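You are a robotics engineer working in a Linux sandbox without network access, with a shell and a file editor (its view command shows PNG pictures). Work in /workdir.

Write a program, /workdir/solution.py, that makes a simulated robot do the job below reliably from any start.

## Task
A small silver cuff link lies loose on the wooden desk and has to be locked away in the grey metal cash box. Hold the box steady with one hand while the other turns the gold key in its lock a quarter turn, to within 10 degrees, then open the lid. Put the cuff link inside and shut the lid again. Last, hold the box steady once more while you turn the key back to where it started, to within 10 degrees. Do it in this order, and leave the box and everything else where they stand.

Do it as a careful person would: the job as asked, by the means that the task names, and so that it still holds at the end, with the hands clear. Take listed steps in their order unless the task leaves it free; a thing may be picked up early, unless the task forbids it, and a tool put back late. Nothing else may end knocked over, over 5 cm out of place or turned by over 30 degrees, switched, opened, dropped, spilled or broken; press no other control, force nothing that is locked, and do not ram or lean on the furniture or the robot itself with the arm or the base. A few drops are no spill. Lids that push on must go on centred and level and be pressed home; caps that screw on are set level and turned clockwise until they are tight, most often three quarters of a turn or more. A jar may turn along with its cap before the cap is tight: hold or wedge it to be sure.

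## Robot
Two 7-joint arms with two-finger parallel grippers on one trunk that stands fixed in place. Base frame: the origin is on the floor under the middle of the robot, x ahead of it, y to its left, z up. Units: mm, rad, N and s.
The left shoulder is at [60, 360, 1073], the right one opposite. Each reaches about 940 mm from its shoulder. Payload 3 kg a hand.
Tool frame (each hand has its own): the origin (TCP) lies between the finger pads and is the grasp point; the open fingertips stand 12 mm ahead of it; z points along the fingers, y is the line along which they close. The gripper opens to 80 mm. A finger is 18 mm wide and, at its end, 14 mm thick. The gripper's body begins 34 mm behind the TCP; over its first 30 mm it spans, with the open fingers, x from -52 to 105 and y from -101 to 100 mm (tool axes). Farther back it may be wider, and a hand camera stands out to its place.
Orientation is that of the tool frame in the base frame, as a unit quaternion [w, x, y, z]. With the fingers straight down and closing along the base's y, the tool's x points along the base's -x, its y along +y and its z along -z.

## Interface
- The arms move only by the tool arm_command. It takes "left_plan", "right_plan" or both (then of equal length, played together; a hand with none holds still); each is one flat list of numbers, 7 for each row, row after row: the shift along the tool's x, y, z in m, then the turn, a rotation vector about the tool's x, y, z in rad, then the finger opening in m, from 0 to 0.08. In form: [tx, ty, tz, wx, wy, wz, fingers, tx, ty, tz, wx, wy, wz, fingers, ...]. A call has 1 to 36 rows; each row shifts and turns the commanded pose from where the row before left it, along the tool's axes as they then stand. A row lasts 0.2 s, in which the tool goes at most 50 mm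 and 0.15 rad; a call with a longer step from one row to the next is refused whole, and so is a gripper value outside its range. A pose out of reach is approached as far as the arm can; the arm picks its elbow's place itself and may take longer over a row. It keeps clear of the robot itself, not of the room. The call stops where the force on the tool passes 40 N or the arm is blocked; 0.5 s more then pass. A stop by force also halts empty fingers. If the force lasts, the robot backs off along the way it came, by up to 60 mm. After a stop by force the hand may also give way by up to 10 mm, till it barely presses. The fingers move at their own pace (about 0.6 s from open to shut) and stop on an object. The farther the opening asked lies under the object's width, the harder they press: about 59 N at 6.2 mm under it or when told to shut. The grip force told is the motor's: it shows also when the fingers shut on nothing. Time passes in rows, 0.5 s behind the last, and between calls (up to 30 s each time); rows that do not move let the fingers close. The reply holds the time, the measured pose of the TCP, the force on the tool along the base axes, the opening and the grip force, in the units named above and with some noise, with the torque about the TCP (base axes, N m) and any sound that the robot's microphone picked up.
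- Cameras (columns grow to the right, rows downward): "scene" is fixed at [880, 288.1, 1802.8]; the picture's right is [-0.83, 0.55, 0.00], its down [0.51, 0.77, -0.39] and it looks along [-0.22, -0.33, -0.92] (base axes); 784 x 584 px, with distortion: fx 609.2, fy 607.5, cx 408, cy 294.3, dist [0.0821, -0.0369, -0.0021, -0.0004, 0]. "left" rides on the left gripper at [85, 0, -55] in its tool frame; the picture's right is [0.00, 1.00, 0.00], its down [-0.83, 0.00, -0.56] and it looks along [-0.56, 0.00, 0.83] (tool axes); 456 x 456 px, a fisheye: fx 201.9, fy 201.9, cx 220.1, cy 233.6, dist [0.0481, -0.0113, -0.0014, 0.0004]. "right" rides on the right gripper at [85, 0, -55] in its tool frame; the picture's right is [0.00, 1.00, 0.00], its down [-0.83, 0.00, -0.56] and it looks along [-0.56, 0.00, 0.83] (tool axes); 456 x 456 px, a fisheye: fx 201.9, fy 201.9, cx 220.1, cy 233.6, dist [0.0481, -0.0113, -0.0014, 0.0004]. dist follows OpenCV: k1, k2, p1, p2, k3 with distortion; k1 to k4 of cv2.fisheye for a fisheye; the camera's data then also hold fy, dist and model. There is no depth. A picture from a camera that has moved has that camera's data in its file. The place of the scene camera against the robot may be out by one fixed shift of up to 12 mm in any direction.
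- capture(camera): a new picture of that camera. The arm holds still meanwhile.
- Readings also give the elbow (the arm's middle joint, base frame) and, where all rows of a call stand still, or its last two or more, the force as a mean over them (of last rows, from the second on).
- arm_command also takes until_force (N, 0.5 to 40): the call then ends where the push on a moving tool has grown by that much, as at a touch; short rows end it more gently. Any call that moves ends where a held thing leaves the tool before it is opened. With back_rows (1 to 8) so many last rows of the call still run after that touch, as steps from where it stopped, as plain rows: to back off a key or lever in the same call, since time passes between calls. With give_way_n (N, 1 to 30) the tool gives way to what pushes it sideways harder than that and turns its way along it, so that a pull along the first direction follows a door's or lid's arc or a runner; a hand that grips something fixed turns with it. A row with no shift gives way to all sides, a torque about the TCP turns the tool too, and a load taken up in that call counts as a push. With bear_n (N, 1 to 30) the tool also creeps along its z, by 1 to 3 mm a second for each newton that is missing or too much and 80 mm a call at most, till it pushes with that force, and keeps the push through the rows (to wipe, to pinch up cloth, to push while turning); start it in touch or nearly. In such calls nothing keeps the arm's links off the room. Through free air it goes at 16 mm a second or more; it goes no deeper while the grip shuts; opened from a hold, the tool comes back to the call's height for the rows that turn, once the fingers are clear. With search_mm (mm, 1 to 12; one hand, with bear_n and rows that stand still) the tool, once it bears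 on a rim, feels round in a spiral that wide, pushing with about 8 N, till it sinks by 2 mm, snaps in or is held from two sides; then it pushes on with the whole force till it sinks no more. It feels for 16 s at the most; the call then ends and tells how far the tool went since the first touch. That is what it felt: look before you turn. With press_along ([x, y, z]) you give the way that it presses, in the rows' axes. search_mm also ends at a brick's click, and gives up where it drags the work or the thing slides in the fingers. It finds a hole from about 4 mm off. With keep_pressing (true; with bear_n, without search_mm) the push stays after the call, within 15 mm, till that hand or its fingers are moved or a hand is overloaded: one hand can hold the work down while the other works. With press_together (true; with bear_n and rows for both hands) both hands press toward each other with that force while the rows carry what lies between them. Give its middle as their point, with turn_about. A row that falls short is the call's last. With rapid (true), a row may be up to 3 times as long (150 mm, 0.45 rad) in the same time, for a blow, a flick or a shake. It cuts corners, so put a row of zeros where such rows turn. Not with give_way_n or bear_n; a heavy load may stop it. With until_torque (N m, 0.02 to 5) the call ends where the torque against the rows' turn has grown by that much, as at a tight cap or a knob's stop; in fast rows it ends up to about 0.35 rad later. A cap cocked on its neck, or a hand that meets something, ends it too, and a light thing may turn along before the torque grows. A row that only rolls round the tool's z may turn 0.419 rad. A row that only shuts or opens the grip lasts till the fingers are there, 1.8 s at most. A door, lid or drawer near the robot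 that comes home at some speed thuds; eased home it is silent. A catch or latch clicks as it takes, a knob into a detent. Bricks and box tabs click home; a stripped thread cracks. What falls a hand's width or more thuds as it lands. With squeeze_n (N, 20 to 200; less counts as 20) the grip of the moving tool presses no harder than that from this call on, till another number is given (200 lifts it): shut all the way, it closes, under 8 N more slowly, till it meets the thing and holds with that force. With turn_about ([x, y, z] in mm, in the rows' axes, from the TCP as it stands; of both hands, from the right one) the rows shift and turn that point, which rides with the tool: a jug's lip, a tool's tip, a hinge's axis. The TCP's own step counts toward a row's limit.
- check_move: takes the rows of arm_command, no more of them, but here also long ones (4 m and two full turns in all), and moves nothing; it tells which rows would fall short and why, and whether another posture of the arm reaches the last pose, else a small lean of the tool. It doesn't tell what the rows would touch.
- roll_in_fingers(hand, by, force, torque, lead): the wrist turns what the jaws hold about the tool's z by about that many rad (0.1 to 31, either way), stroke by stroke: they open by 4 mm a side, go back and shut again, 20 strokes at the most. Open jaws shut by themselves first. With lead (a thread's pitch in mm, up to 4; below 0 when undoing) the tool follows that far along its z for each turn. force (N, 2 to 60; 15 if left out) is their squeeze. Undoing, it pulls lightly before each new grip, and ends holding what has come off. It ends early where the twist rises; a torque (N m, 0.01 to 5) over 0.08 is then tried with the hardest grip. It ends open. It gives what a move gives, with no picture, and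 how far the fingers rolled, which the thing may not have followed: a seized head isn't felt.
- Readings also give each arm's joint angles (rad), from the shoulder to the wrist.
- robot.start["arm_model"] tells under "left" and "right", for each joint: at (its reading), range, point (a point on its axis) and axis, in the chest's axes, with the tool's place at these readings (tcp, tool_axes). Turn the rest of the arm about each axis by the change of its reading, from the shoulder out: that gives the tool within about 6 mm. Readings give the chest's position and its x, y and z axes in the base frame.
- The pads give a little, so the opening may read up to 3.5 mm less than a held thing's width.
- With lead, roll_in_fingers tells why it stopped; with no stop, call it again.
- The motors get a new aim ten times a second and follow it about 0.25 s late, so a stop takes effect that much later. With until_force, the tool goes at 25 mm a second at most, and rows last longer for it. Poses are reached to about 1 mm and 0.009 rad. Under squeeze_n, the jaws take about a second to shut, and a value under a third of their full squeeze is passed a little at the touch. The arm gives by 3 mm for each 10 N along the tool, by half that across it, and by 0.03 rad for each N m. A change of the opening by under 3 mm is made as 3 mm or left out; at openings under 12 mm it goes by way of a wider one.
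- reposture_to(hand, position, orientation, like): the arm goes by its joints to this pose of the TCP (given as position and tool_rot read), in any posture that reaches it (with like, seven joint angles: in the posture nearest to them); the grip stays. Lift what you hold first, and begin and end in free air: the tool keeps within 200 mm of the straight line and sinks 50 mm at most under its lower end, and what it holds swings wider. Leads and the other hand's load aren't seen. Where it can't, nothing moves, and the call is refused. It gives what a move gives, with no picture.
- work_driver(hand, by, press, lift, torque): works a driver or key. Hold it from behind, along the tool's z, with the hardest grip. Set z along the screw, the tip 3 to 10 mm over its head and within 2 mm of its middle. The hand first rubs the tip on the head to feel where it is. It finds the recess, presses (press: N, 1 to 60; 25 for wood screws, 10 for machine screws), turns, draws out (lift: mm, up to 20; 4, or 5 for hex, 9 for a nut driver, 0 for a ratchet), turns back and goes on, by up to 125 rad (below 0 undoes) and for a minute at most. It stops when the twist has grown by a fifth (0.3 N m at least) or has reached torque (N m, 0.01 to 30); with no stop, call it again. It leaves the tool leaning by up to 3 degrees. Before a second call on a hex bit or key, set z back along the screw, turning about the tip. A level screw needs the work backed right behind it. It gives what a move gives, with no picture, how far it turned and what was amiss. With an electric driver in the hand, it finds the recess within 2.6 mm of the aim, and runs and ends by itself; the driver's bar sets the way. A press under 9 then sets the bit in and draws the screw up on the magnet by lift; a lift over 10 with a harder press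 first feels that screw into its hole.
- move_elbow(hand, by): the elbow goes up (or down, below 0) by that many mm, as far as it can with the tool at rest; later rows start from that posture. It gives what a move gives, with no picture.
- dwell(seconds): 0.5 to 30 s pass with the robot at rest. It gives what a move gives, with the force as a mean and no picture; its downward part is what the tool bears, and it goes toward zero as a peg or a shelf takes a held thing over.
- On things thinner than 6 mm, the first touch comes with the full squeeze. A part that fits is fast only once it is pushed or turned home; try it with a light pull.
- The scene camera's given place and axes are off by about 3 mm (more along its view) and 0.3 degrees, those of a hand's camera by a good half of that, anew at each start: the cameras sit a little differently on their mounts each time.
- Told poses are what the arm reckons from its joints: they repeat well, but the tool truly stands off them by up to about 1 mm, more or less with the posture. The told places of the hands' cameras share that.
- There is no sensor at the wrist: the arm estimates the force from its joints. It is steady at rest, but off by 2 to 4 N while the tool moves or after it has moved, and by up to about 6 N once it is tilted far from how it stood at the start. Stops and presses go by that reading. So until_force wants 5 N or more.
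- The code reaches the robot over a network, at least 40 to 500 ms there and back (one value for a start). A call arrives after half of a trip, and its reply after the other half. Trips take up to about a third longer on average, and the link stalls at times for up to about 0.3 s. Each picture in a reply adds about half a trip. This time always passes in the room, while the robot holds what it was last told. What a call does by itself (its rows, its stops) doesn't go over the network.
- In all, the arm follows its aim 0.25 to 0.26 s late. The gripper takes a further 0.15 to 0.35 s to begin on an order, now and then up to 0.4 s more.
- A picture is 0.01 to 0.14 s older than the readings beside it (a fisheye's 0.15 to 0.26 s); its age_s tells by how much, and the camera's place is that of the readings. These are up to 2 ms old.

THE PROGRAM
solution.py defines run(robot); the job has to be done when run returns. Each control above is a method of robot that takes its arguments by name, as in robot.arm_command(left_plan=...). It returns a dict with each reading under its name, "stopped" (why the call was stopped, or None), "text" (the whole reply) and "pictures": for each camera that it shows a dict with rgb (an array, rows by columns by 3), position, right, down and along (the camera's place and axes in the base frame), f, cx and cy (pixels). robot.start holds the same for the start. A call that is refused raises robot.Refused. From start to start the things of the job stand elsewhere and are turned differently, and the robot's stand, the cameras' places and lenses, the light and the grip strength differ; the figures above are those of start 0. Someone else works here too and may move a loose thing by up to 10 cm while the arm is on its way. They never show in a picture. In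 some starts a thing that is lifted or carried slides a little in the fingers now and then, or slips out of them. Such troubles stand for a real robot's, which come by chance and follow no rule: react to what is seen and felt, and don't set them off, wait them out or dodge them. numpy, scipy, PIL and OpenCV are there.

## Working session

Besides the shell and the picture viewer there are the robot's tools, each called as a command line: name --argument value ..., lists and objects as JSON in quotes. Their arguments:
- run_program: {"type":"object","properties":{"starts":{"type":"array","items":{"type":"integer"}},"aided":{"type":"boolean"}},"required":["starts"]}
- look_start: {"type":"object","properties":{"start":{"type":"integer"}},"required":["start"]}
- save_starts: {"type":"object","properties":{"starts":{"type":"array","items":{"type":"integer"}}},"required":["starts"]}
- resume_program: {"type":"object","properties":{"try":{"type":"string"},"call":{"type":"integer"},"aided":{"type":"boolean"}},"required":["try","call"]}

Start 0 reads:
t: 0.0
left_position: [494.8, 322.8, 1198.3]
left_tool_rot: [0.0, 0.0, 1.0, 0.0]
left_contact_force: [0.0, 0.0, 0.0]
left_ft_torque: [0.0, 0.0, 0.0]
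left_grip_width: 80.0
left_grip_force: 0.1
left_joint angles: [0.031, -0.393, 0.045, 2.152, 0.017, 1.382, 0.07]
left_elbow: [15.1, 357.9, 1396.9]
right_position: [473.7, -105.3, 1214.5]
right_tool_rot: [0.0, 0.0, 1.0, 0.0]
right_contact_force: [0.0, 0.0, 0.0]
right_ft_torque: [0.0, 0.0, 0.0]
right_grip_width: 80.0
right_grip_force: 0.1
right_joint angles: [0.37, -0.241, 0.161, 1.963, 0.038, 1.415, 0.52]
right_elbow: [59.2, -346.1, 1399.1]
chest position: [0.1, -0.1, 1073.0]
chest axes: [[1.0, 0.0, 0.0], [0.0, 1.0, 0.0], [0.0, 0.0, 1.0]]
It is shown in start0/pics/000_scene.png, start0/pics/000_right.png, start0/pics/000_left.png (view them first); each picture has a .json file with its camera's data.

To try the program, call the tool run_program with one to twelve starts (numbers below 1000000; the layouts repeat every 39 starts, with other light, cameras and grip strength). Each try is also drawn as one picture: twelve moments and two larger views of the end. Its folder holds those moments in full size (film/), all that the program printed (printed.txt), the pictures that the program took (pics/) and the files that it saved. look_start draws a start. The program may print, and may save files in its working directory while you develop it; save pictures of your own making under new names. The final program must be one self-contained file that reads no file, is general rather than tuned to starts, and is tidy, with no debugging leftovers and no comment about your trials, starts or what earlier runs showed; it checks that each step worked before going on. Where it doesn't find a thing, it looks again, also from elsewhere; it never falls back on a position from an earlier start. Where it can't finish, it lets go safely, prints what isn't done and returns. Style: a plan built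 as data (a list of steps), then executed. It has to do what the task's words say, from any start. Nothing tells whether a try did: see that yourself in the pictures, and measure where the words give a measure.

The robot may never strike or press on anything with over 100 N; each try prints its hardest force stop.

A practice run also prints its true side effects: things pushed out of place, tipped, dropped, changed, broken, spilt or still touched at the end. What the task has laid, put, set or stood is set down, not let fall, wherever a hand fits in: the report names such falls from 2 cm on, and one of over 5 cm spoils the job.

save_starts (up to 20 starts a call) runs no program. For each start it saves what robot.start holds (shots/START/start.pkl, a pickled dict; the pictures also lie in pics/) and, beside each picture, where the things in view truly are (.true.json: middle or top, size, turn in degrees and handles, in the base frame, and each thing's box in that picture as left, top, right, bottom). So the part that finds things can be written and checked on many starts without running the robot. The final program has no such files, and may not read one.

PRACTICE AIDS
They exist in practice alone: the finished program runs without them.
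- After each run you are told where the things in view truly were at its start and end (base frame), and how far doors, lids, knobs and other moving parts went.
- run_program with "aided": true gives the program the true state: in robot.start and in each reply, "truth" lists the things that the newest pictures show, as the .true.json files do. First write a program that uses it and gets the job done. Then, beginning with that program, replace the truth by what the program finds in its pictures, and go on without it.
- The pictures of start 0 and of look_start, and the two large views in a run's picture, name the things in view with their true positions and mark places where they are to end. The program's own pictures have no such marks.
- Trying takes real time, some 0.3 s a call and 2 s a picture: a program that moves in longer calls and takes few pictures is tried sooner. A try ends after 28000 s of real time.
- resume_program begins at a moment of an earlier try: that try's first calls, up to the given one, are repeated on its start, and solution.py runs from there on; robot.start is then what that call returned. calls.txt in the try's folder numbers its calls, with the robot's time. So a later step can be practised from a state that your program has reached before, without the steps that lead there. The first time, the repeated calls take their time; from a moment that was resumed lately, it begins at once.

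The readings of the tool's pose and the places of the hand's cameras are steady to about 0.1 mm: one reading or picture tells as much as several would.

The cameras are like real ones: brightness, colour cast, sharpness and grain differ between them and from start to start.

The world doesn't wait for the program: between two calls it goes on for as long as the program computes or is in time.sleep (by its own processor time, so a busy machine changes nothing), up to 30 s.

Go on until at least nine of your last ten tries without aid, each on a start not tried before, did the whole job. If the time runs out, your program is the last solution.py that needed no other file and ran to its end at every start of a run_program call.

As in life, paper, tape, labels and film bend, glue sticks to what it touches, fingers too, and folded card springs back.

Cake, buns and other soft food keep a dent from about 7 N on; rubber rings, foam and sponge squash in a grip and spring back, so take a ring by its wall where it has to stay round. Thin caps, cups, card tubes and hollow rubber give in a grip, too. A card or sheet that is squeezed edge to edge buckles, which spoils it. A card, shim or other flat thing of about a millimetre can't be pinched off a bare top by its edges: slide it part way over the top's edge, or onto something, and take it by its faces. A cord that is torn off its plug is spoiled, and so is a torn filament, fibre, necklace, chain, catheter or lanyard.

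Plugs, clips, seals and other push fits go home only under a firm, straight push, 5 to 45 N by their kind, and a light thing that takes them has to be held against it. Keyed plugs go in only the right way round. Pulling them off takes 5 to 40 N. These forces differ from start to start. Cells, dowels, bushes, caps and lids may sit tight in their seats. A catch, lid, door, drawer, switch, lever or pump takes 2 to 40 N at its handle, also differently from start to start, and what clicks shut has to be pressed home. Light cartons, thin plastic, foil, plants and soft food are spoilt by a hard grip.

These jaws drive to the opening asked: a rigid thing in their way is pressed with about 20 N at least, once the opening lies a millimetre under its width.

```bash
cd /workdir; ls -laR . | head -50; cat start0/pics/*.json; nproc; python3 -c "import cv2, numpy, scipy; print(cv2.__version__, numpy.__version__, scipy.__version__)"; python3 --version
```

```text
.:
total 16
drwxr-xr-x  4 agent agent 4096 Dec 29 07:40 .
drwxr-xr-x 22 root  root  4096 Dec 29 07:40 ..
drwxr-xr-x  2 agent agent 4096 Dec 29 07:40 pics
drwxr-xr-x  3 agent agent 4096 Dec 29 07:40 start0

./pics:
total 8
drwxr-xr-x 2 agent agent 4096 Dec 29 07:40 .
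drwxr-xr-x 4 agent agent 4096 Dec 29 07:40 ..

./start0:
total 12
drwxr-xr-x 3 agent agent 4096 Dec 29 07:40 .
drwxr-xr-x 4 agent agent 4096 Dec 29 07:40 ..
drwxr-xr-x 2 agent agent 4096 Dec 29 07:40 pics

./start0/pics:
total 1124
drwxr-xr-x 2 agent agent   4096 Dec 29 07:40 .
drwxr-xr-x 3 agent agent   4096 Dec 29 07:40 ..
-rw-r--r-- 1 agent agent    272 Jan  1  1970 000_left.json
-rw-r--r-- 1 agent agent 239469 Jan  1  1970 000_left.png
-rw-r--r-- 1 agent agent    271 Jan  1  1970 000_right.json
-rw-r--r-- 1 agent agent 286815 Jan  1  1970 000_right.png
-rw-r--r-- 1 agent agent    276 Jan  1  1970 000_scene.json
-rw-r--r-- 1 agent agent 596957 Jan  1  1970 000_scene.png
{"position": [410.6, 323.3, 1253.5], "right": [-0.0003, 1.0, -0.0009], "down": [0.8269, 0.0008, 0.5623], "along": [0.5623, -0.0006, -0.8269], "f": 201.9, "cx": 220.1, "cy": 233.6, "fy": 201.9, "dist": [0.0481, -0.0113, -0.0014, 0.0004], "model": "fisheye", "age_s": 0.177}{"position": [389.1, -104.7, 1268.5], "right": [-0.0004, 1.0, -0.0007], "down": [0.827, 0.0007, 0.5622], "along": [0.5622, -0.0004, -0.827], "f": 201.9, "cx": 220.1, "cy": 233.6, "fy": 201.9, "dist": [0.0481, -0.0113, -0.0014, 0.0004], "model": "fisheye", "age_s": 0.228}{"position": [880.0, 288.1, 1802.8], "right": [-0.8336, 0.5524, 0.0], "down": [0.5083, 0.7669, -0.3917], "along": [-0.2164, -0.3265, -0.9201], "f": 609.2, "cx": 408.0, "cy": 294.3, "fy": 607.5, "dist": [0.0821, -0.0369, -0.0021, -0.0004, 0], "model": "radial", "age_s": 0.101}2
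4.12.0 2.3.5 1.16.1
Python 3.13.15
```

View /workdir/start0/pics/000_scene.png

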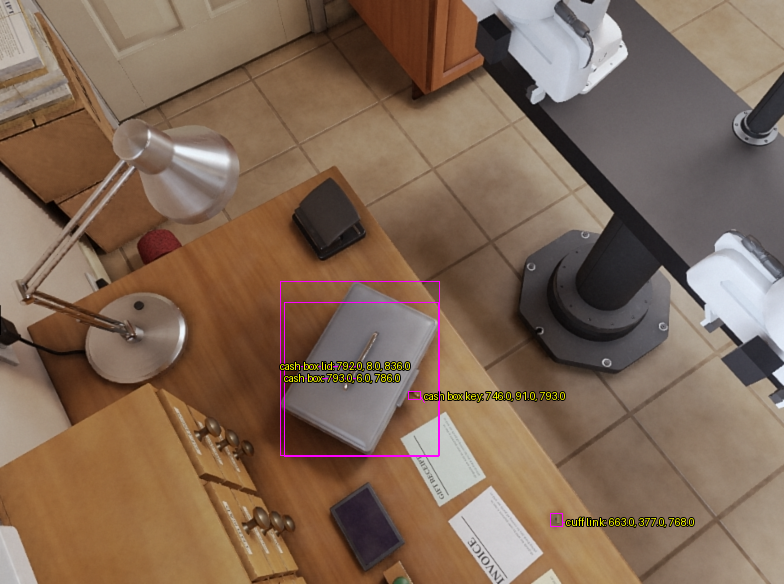

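View /workdir/start0/pics/000_right.png

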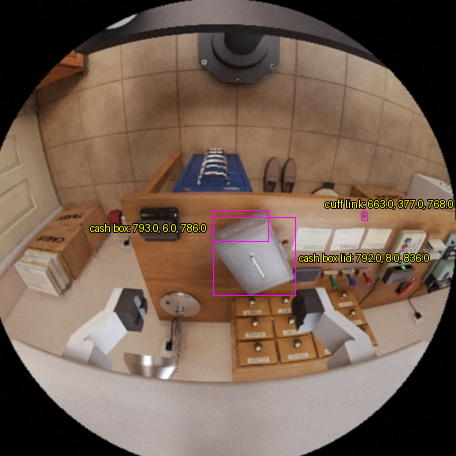

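View /workdir/start0/pics/000_left.png

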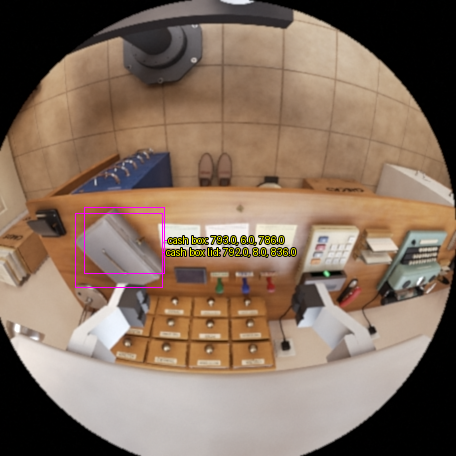

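save_starts --starts '[0,1,2,3,4,5,6,7,8,9,10,11,12,13,14,15,16,17,18,19]'

```text
shots/0: start.pkl, pics/000_scene.true.json, pics/000_right.true.json, pics/000_left.true.json
shots/1: start.pkl, pics/000_scene.true.json, pics/000_right.true.json, pics/000_left.true.json
shots/2: start.pkl, pics/000_scene.true.json, pics/000_right.true.json, pics/000_left.true.json
shots/3: start.pkl, pics/000_scene.true.json, pics/000_right.true.json, pics/000_left.true.json
shots/4: start.pkl, pics/000_scene.true.json, pics/000_right.true.json, pics/000_left.true.json
shots/5: start.pkl, pics/000_scene.true.json, pics/000_right.true.json, pics/000_left.true.json
shots/6: start.pkl, pics/000_scene.true.json, pics/000_right.true.json, pics/000_left.true.json
shots/7: start.pkl, pics/000_scene.true.json, pics/000_right.true.json, pics/000_left.true.json
shots/8: start.pkl, pics/000_scene.true.json, pics/000_right.true.json, pics/000_left.true.json
shots/9: start.pkl, pics/000_scene.true.json, pics/000_right.true.json, pics/000_left.true.json
shots/10: start.pkl, pics/000_scene.true.json, pics/000_right.true.json, pics/000_left.true.json
shots/11: start.pkl, pics/000_scene.true.json, pics/000_right.true.json, pics/000_left.true.json
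shots/12: start.pkl, pics/000_scene.true.json, pics/000_right.true.json, pics/000_left.true.json
shots/13: start.pkl, pics/000_scene.true.json, pics/000_right.true.json, pics/000_left.true.json
shots/14: start.pkl, pics/000_scene.true.json, pics/000_right.true.json, pics/000_left.true.json
shots/15: start.pkl, pics/000_scene.true.json, pics/000_right.true.json, pics/000_left.true.json
shots/16: start.pkl, pics/000_scene.true.json, pics/000_right.true.json, pics/000_left.true.json
shots/17: start.pkl, pics/000_scene.true.json, pics/000_right.true.json, pics/000_left.true.json
shots/18: start.pkl, pics/000_scene.true.json, pics/000_right.true.json, pics/000_left.true.json
shots/19: start.pkl, pics/000_scene.true.json, pics/000_right.true.json, pics/000_left.true.json
```

save_starts --starts '[20,21,22,23,24,25,26,27,28,29,30,31,32,33,34,35,36,37,38,39]'

```text
shots/20: start.pkl, pics/000_scene.true.json, pics/000_right.true.json, pics/000_left.true.json
shots/21: start.pkl, pics/000_scene.true.json, pics/000_right.true.json, pics/000_left.true.json
shots/22: start.pkl, pics/000_scene.true.json, pics/000_right.true.json, pics/000_left.true.json
shots/23: start.pkl, pics/000_scene.true.json, pics/000_right.true.json, pics/000_left.true.json
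shots/24: start.pkl, pics/000_scene.true.json, pics/000_right.true.json, pics/000_left.true.json
shots/25: start.pkl, pics/000_scene.true.json, pics/000_right.true.json, pics/000_left.true.json
shots/26: start.pkl, pics/000_scene.true.json, pics/000_right.true.json, pics/000_left.true.json
shots/27: start.pkl, pics/000_scene.true.json, pics/000_right.true.json, pics/000_left.true.json
shots/28: start.pkl, pics/000_scene.true.json, pics/000_right.true.json, pics/000_left.true.json
shots/29: start.pkl, pics/000_scene.true.json, pics/000_right.true.json, pics/000_left.true.json
shots/30: start.pkl, pics/000_scene.true.json, pics/000_right.true.json, pics/000_left.true.json
shots/31: start.pkl, pics/000_scene.true.json, pics/000_right.true.json, pics/000_left.true.json
shots/32: start.pkl, pics/000_scene.true.json, pics/000_right.true.json, pics/000_left.true.json
shots/33: start.pkl, pics/000_scene.true.json, pics/000_right.true.json, pics/000_left.true.json
shots/34: start.pkl, pics/000_scene.true.json, pics/000_right.true.json, pics/000_left.true.json
shots/35: start.pkl, pics/000_scene.true.json, pics/000_right.true.json, pics/000_left.true.json
shots/36: start.pkl, pics/000_scene.true.json, pics/000_right.true.json, pics/000_left.true.json
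shots/37: start.pkl, pics/000_scene.true.json, pics/000_right.true.json, pics/000_left.true.json
shots/38: start.pkl, pics/000_scene.true.json, pics/000_right.true.json, pics/000_left.true.json
shots/39: start.pkl, pics/000_scene.true.json, pics/000_right.true.json, pics/000_left.true.json
```

```bash
cd /workdir; ls -R shots/0; cat shots/0/pics/*.true.json; python3 -c "
import pickle
s=pickle.load(open('shots/0/start.pkl','rb'))
for k,v in s.items():
    if k=='pictures':
        for c,p in v.items(): print(c,{a:(b if a!='rgb' else b.shape) for a,b in p.items()})
    else: print(k,repr(v))
"
```

```text
shots/0:
pics
start.pkl

shots/0/pics:
000_left.json
000_left.png
000_left.true.json
000_right.json
000_right.png
000_right.true.json
000_scene.json
000_scene.png
000_scene.true.json
{"time_s": 0.0, "things": [{"name": "cash box", "centre": [793.0, 6.0, 786.0], "size": [250.0, 168.0, 53.0], "yaw": -151.0, "tilt": 0, "foot_top_z": [760.0, 813.0], "box": [84, 207, 164, 273]}, {"name": "cash box key", "centre": [746.0, 91.0, 793.0], "handles": [[744.0, 93.0, 793.0]], "moves": "turns", "axis": [0.49, -0.87, 0.0], "pivot": [754.0, 77.0, 793.0], "now": 0.0, "shut_open": [0.0, 90.0]}, {"name": "cash box lid", "centre": [792.0, 8.0, 836.0], "handles": [[751.0, 82.0, 820.0]], "moves": "turns", "axis": [0.87, 0.49, 0.0], "pivot": [835.0, -69.0, 814.0], "now": -0.0, "shut_open": [0.0, 105.0], "box": [75, 213, 162, 287]}, {"name": "cuff link", "centre": [663.0, 377.0, 768.0], "size": [19.0, 19.0, 17.0], "yaw": -128.0, "tilt": 0, "foot_top_z": [760.0, 777.0]}]}{"time_s": 0.0, "things": [{"name": "cash box", "centre": [793.0, 6.0, 786.0], "size": [250.0, 168.0, 53.0], "yaw": -151.0, "tilt": 0, "foot_top_z": [760.0, 813.0], "box": [213, 210, 268, 241]}, {"name": "cash box key", "centre":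 [746.0, 91.0, 793.0], "handles": [[744.0, 93.0, 793.0]], "moves": "turns", "axis": [0.49, -0.87, 0.0], "pivot": [754.0, 77.0, 793.0], "now": 0.0, "shut_open": [0.0, 90.0]}, {"name": "cash box lid", "centre": [792.0, 8.0, 836.0], "handles": [[751.0, 82.0, 820.0]], "moves": "turns", "axis": [0.87, 0.49, 0.0], "pivot": [835.0, -69.0, 814.0], "now": -0.0, "shut_open": [0.0, 105.0], "box": [213, 217, 295, 295]}, {"name": "cuff link", "centre": [663.0, 377.0, 768.0], "size": [19.0, 19.0, 17.0], "yaw": -128.0, "tilt": 0, "foot_top_z": [760.0, 777.0], "box": [361, 212, 367, 220]}]}{"time_s": 0.0, "things": [{"name": "cash box", "centre": [793.0, 6.0, 786.0], "size": [250.0, 168.0, 53.0], "yaw": -151.0, "tilt": 0, "foot_top_z": [760.0, 813.0], "box": [284, 302, 438, 456]}, {"name": "cash box key", "centre": [746.0, 91.0, 793.0], "handles": [[744.0, 93.0, 793.0]], "moves": "turns", "axis": [0.49, -0.87, 0.0], "pivot": [754.0, 77.0, 793.0], "now": 0.0, "shut_open": [0.0, 90.0], "box": [408, 391, 420, 399]}, {"name": "cash box lid", "centre": [792.0, 8.0, 836.0], "handles": [[751.0, 82.0, 820.0]], "moves": "turns", "axis": [0.87, 0.49, 0.0], "pivot": [835.0, -69.0, 814.0], "now": -0.0, "shut_open": [0.0, 105.0], "box": [280, 281, 439, 455]}, {"name": "cuff link", "centre": [663.0, 377.0, 768.0], "size": [19.0, 19.0, 17.0], "yaw": -128.0, "tilt": 0, "foot_top_z": [760.0, 777.0], "box": [550, 513, 562, 526]}]}stopped None
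text 't: 0.0\nleft_position: [494.8, 322.8, 1198.3]\nleft_tool_rot: [0.0, 0.0, 1.0, 0.0]\nleft_contact_force: [0.0, 0.0, 0.0]\nleft_ft_torque: [0.0, 0.0, 0.0]\nleft_grip_width: 80.0\nleft_grip_force: 0.1\nleft_joint angles: [0.031, -0.393, 0.045, 2.152, 0.017, 1.382, 0.07]\nleft_elbow: [15.1, 357.9, 1396.9]\nright_position: [473.7, -105.3, 1214.5]\nright_tool_rot: [0.0, 0.0, 1.0, 0.0]\nright_contact_force: [0.0, 0.0, 0.0]\nright_ft_torque: [0.0, 0.0, 0.0]\nright_grip_width: 80.0\nright_grip_force: 0.1\nright_joint angles: [0.37, -0.241, 0.161, 1.963, 0.038, 1.415, 0.52]\nright_elbow: [59.2, -346.1, 1399.1]\nchest position: [0.1, -0.1, 1073.0]\nchest axes: [[1.0, 0.0, 0.0], [0.0, 1.0, 0.0], [0.0, 0.0, 1.0]]'
t 0.0
left_position [494.8, 322.8, 1198.3]
left_tool_rot [0.0, 0.0, 1.0, 0.0]
left_contact_force [0.0, 0.0, 0.0]
left_ft_torque [0.0, 0.0, 0.0]
left_grip_width 80.0
left_grip_force 0.1
left_joint angles [0.031, -0.393, 0.045, 2.152, 0.017, 1.382, 0.07]
left_elbow [15.1, 357.9, 1396.9]
right_position [473.7, -105.3, 1214.5]
right_tool_rot [0.0, 0.0, 1.0, 0.0]
right_contact_force [0.0, 0.0, 0.0]
right_ft_torque [0.0, 0.0, 0.0]
right_grip_width 80.0
right_grip_force 0.1
right_joint angles [0.37, -0.241, 0.161, 1.963, 0.038, 1.415, 0.52]
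right_elbow [59.2, -346.1, 1399.1]
chest position [0.1, -0.1, 1073.0]
chest axes [[1.0, 0.0, 0.0], [0.0, 1.0, 0.0], [0.0, 0.0, 1.0]]
scene {'position': array([ 880. ,  288.1, 1802.8]), 'right': array([-0.8336,  0.5524,  0.    ]), 'down': array([ 0.5083,  0.7669, -0.3917]), 'along': array([-0.2164, -0.3265, -0.9201]), 'f': 609.2, 'cx': 408.0, 'cy': 294.3, 'fy': 607.5, 'dist': array([ 0.0821, -0.0369, -0.0021, -0.0004,  0.    ]), 'model': 'radial', 'age_s': 0.101, 'rgb': (584, 784, 3)}
right {'position': array([ 389.1, -104.7, 1268.5]), 'right': array([-4.e-04,  1.e+00, -7.e-04]), 'down': array([8.270e-01, 7.000e-04, 5.622e-01]), 'along': array([ 5.622e-01, -4.000e-04, -8.270e-01]), 'f': 201.9, 'cx': 220.1, 'cy': 233.6, 'fy': 201.9, 'dist': array([ 0.0481, -0.0113, -0.0014,  0.0004]), 'model': 'fisheye', 'age_s': 0.228, 'rgb': (456, 456, 3)}
left {'position': array([ 410.6,  323.3, 1253.5]), 'right': array([-3.e-04,  1.e+00, -9.e-04]), 'down': array([8.269e-01, 8.000e-04, 5.623e-01]), 'along': array([ 5.623e-01, -6.000e-04, -8.269e-01]), 'f': 201.9, 'cx': 220.1, 'cy': 233.6, 'fy': 201.9, 'dist': array([ 0.0481, -0.0113, -0.0014,  0.0004]), 'model': 'fisheye', 'age_s': 0.177, 'rgb': (456, 456, 3)}
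arm_model {'left': {'at': [0.03072, -0.39183, 0.04608, 2.15164, 0.01815, 1.38143, 0.06981], 'range': [[-2.86234, 2.86234], [-1.72788, 1.72788], [-2.86234, 2.86234], [0.10472, 3.03687], [-2.86234, 2.86234], [-0.57596, 3.12414], [-3.64774, 2.07694]], 'point': [[60.0, 360.0, 0.0], [60.0, 360.0, 0.0], [-60.6, 363.7, 292.0], [15.4, 357.6, 323.5], [407.0, 328.7, 332.3], [407.0, 328.7, 332.3], [494.8, 322.5, 225.3]], 'axis': [[0.0, 0.0, -1.0], [0.0308, 0.9995, 0.0], [0.3818, -0.0118, -0.9242], [0.0732, 0.9972, 0.0176], [-0.9797, 0.0686, 0.1882], [0.0698, 0.9976, -0.0002], [0.0, 0.0002, 1.0]], 'slides': [False, False, False, False, False, False, False], 'tcp': [494.8, 322.5, 125.3], 'tool_axes': [[-1.0, 0.0001, 0.0], [0.0001, 1.0, -0.0002], [0.0, -0.0002, -1.0]]}, 'right': {'at': [0.37001, -0.2412, 0.16057, 1.96402, 0.03857, 1.41581, 0.52011], 'range': [[-2.86234, 2.86234], [-1.72788, 1.72788], [-2.86234, 2.86234], [0.10472, 3.03687], [-2.86234, 2.86234], [-0.57596, 3.12414], [-3.64774, 2.07694]], 'point': [[60.0, -360.0, 0.0], [60.0, -360.0, 0.0], [-10.4, -387.3, 306.9], [58.6, -346.4, 326.3], [397.3, -148.8, 348.5], [397.3, -148.8, 348.5], [473.7, -105.1, 241.5]], 'axis': [[0.0, 0.0, 1.0], [-0.3616, 0.9323, 0.0], [-0.2227, -0.0864, 0.9711], [-0.5016, 0.8642, -0.0382], [0.8575, 0.4909, -0.1543], [-0.4969, 0.8678, -0.0001], [0.0001, -0.0001, -1.0]], 'slides': [False, False, False, False, False, False, False], 'tcp': [473.7, -105.1, 141.5], 'tool_axes': [[-1.0, 0.0001, -0.0001], [0.0001, 1.0, -0.0001], [0.0001, -0.0001, -1.0]]}}
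```

```bash
cd /workdir; cat > tbl.py <<'E'
import json,pickle,numpy as np
for i in range(40):
    T={}
    for c in ['scene','left','right']:
        for t in json.load(open(f'shots/{i}/pics/000_{c}.true.json'))['things']:
            T.setdefault(t['name'],dict(t)); 
            if 'box' in t: T[t['name']].setdefault('cams',[]).append(c[0])
    s=pickle.load(open(f'shots/{i}/start.pkl','rb'))
    b=T['cash box'];k=T.get('cash box key');l=T['cash box lid'];c=T.get('cuff link')
    ax=np.array(k['axis']); 
    print(i,'box',b['centre'],b['size'],b['yaw'],b['foot_top_z'],'kax',round(np.degrees(np.arctan2(-ax[1],-ax[0]))),k['shut_open'],k['now'],'kz',k['centre'][2],'lid',l['centre'][2],l['handles'][0][2],l['shut_open'][1],'| link',c and (c['centre'],c['size'],c['yaw'],c['tilt'],''.join(c.get('cams',[]))), [n for n in T if n not in('cash box','cash box key','cash box lid','cuff link')])
for i in range(40):
    s=pickle.load(open(f'shots/{i}/start.pkl','rb'))
    print(i,s['left_position'],s['right_position'],s['chest position'],s['pictures']['scene']['position'],s['pictures']['scene']['along'],s['pictures']['scene']['f'],s['pictures']['left']['f'])
E
python3 tbl.py
```

```text
0 box [793.0, 6.0, 786.0] [250.0, 168.0, 53.0] -151.0 [760.0, 813.0] kax 119 [0.0, 90.0] 0.0 kz 793.0 lid 836.0 820.0 105.0 | link ([663.0, 377.0, 768.0], [19.0, 19.0, 17.0], -128.0, 0, 'sr') []
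1 box [775.0, -13.0, 786.0] [250.0, 168.0, 53.0] 7.0 [760.0, 813.0] kax -83 [0.0, 90.0] 0.0 kz 793.0 lid 836.0 820.0 105.0 | link ([668.0, 479.0, 768.0], [19.0, 19.0, 17.0], -55.0, 0, 'slr') ['hole punch lever', 'hole punch']
2 box [848.0, -31.0, 786.0] [250.0, 168.0, 53.0] -88.0 [760.0, 813.0] kax -178 [0.0, 90.0] 0.0 kz 793.0 lid 836.0 820.0 105.0 | link ([635.0, 232.0, 768.0], [19.0, 19.0, 17.0], 163.0, 0, 'slr') ['hole punch lever', 'hole punch']
3 box [809.0, -27.0, 786.0] [250.0, 168.0, 53.0] 19.0 [760.0, 813.0] kax -71 [0.0, 90.0] 0.0 kz 793.0 lid 836.0 820.0 105.0 | link ([636.0, 118.0, 768.0], [19.0, 19.0, 17.0], -138.0, 0, 'sr') ['hole punch lever', 'hole punch']
4 box [707.0, 129.0, 787.0] [250.0, 168.0, 53.0] -81.0 [760.0, 815.0] kax -171 [0.0, 90.0] 0.0 kz 793.0 lid 837.0 820.0 105.0 | link ([625.0, 313.0, 768.0], [19.0, 19.0, 17.0], -122.0, 0, 'sr') ['hole punch lever', 'hole punch']
5 box [741.0, 14.0, 787.0] [250.0, 168.0, 53.0] 65.0 [760.0, 814.0] kax -25 [0.0, 90.0] 0.0 kz 793.0 lid 837.0 821.0 105.0 | link ([659.0, 454.0, 768.0], [19.0, 19.0, 17.0], 103.0, 0, 'slr') ['hole punch lever', 'hole punch', 'gift receipt card']
6 box [723.0, 58.0, 786.0] [250.0, 168.0, 53.0] 3.0 [760.0, 813.0] kax -87 [0.0, 90.0] 0.0 kz 793.0 lid 836.0 820.0 105.0 | link ([697.0, 232.0, 768.0], [19.0, 19.0, 17.0], -27.0, 0, 'slr') ['hole punch lever', 'hole punch', 'gift receipt card', 'invoice card']
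7 box [742.0, 19.0, 786.0] [250.0, 168.0, 53.0] 167.0 [760.0, 813.0] kax 77 [0.0, 90.0] 0.0 kz 793.0 lid 836.0 820.0 105.0 | link ([639.0, 507.0, 768.0], [19.0, 19.0, 17.0], 122.0, 0, 'slr') ['hole punch lever', 'hole punch']
8 box [823.0, 17.0, 786.0] [250.0, 168.0, 53.0] -166.0 [760.0, 813.0] kax 104 [0.0, 90.0] 0.0 kz 793.0 lid 836.0 820.0 105.0 | link ([638.0, 373.0, 768.0], [19.0, 19.0, 17.0], -66.0, 0, 'slr') ['hole punch lever']
9 box [831.0, 55.0, 787.0] [250.0, 168.0, 53.0] -41.0 [760.0, 814.0] kax -131 [0.0, 90.0] 0.0 kz 793.0 lid 837.0 820.0 105.0 | link ([699.0, 382.0, 768.0], [19.0, 19.0, 17.0], -171.0, 0, 'sr') ['hole punch lever', 'hole punch']
10 box [713.0, 4.0, 786.0] [250.0, 168.0, 53.0] 83.0 [760.0, 813.0] kax -7 [0.0, 90.0] 0.0 kz 793.0 lid 836.0 820.0 105.0 | link ([572.0, 300.0, 768.0], [19.0, 19.0, 17.0], 164.0, 0, 'slr') ['hole punch lever', 'invoice card', 'gift receipt card']
11 box [764.0, 24.0, 786.0] [250.0, 168.0, 53.0] -178.0 [760.0, 813.0] kax 92 [0.0, 90.0] 0.0 kz 793.0 lid 836.0 820.0 105.0 | link ([696.0, 385.0, 768.0], [19.0, 19.0, 17.0], 87.0, 0, 'sr') ['hole punch lever', 'hole punch']
12 box [841.0, 75.0, 786.0] [250.0, 168.0, 53.0] -4.0 [760.0, 813.0] kax -94 [0.0, 90.0] 0.0 kz 793.0 lid 836.0 820.0 105.0 | link ([624.0, 204.0, 768.0], [19.0, 19.0, 17.0], 157.0, 0, 'slr') ['hole punch lever', 'hole punch']Traceback (most recent call last):
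  File "/workdir/tbl.py", line 10, in <module>
    ax=np.array(k['axis']);
                ~^^^^^^^^
TypeError: 'NoneType' object is not subscriptable
```

```bash
cd /workdir; mkdir -p v; python3 -c "
import cv2,numpy as np
for g in range(0,40,12):
    ims=[]
    for i in range(g,g+12):
        if i<40:
            im=cv2.resize(cv2.imread(f'shots/{i}/pics/000_scene.png'),(523,389),interpolation=cv2.INTER_AREA); cv2.putText(im,str(i),(5,25),0,0.9,(0,255,255),2)
        else: im=np.zeros((389,523,3),np.uint8)
        ims.append(im)
    cv2.imwrite(f'v/m{g}.jpg',np.vstack([np.hstack(ims[j:j+3]) for j in range(0,12,3)]))
"
```

```text
(no output)
```

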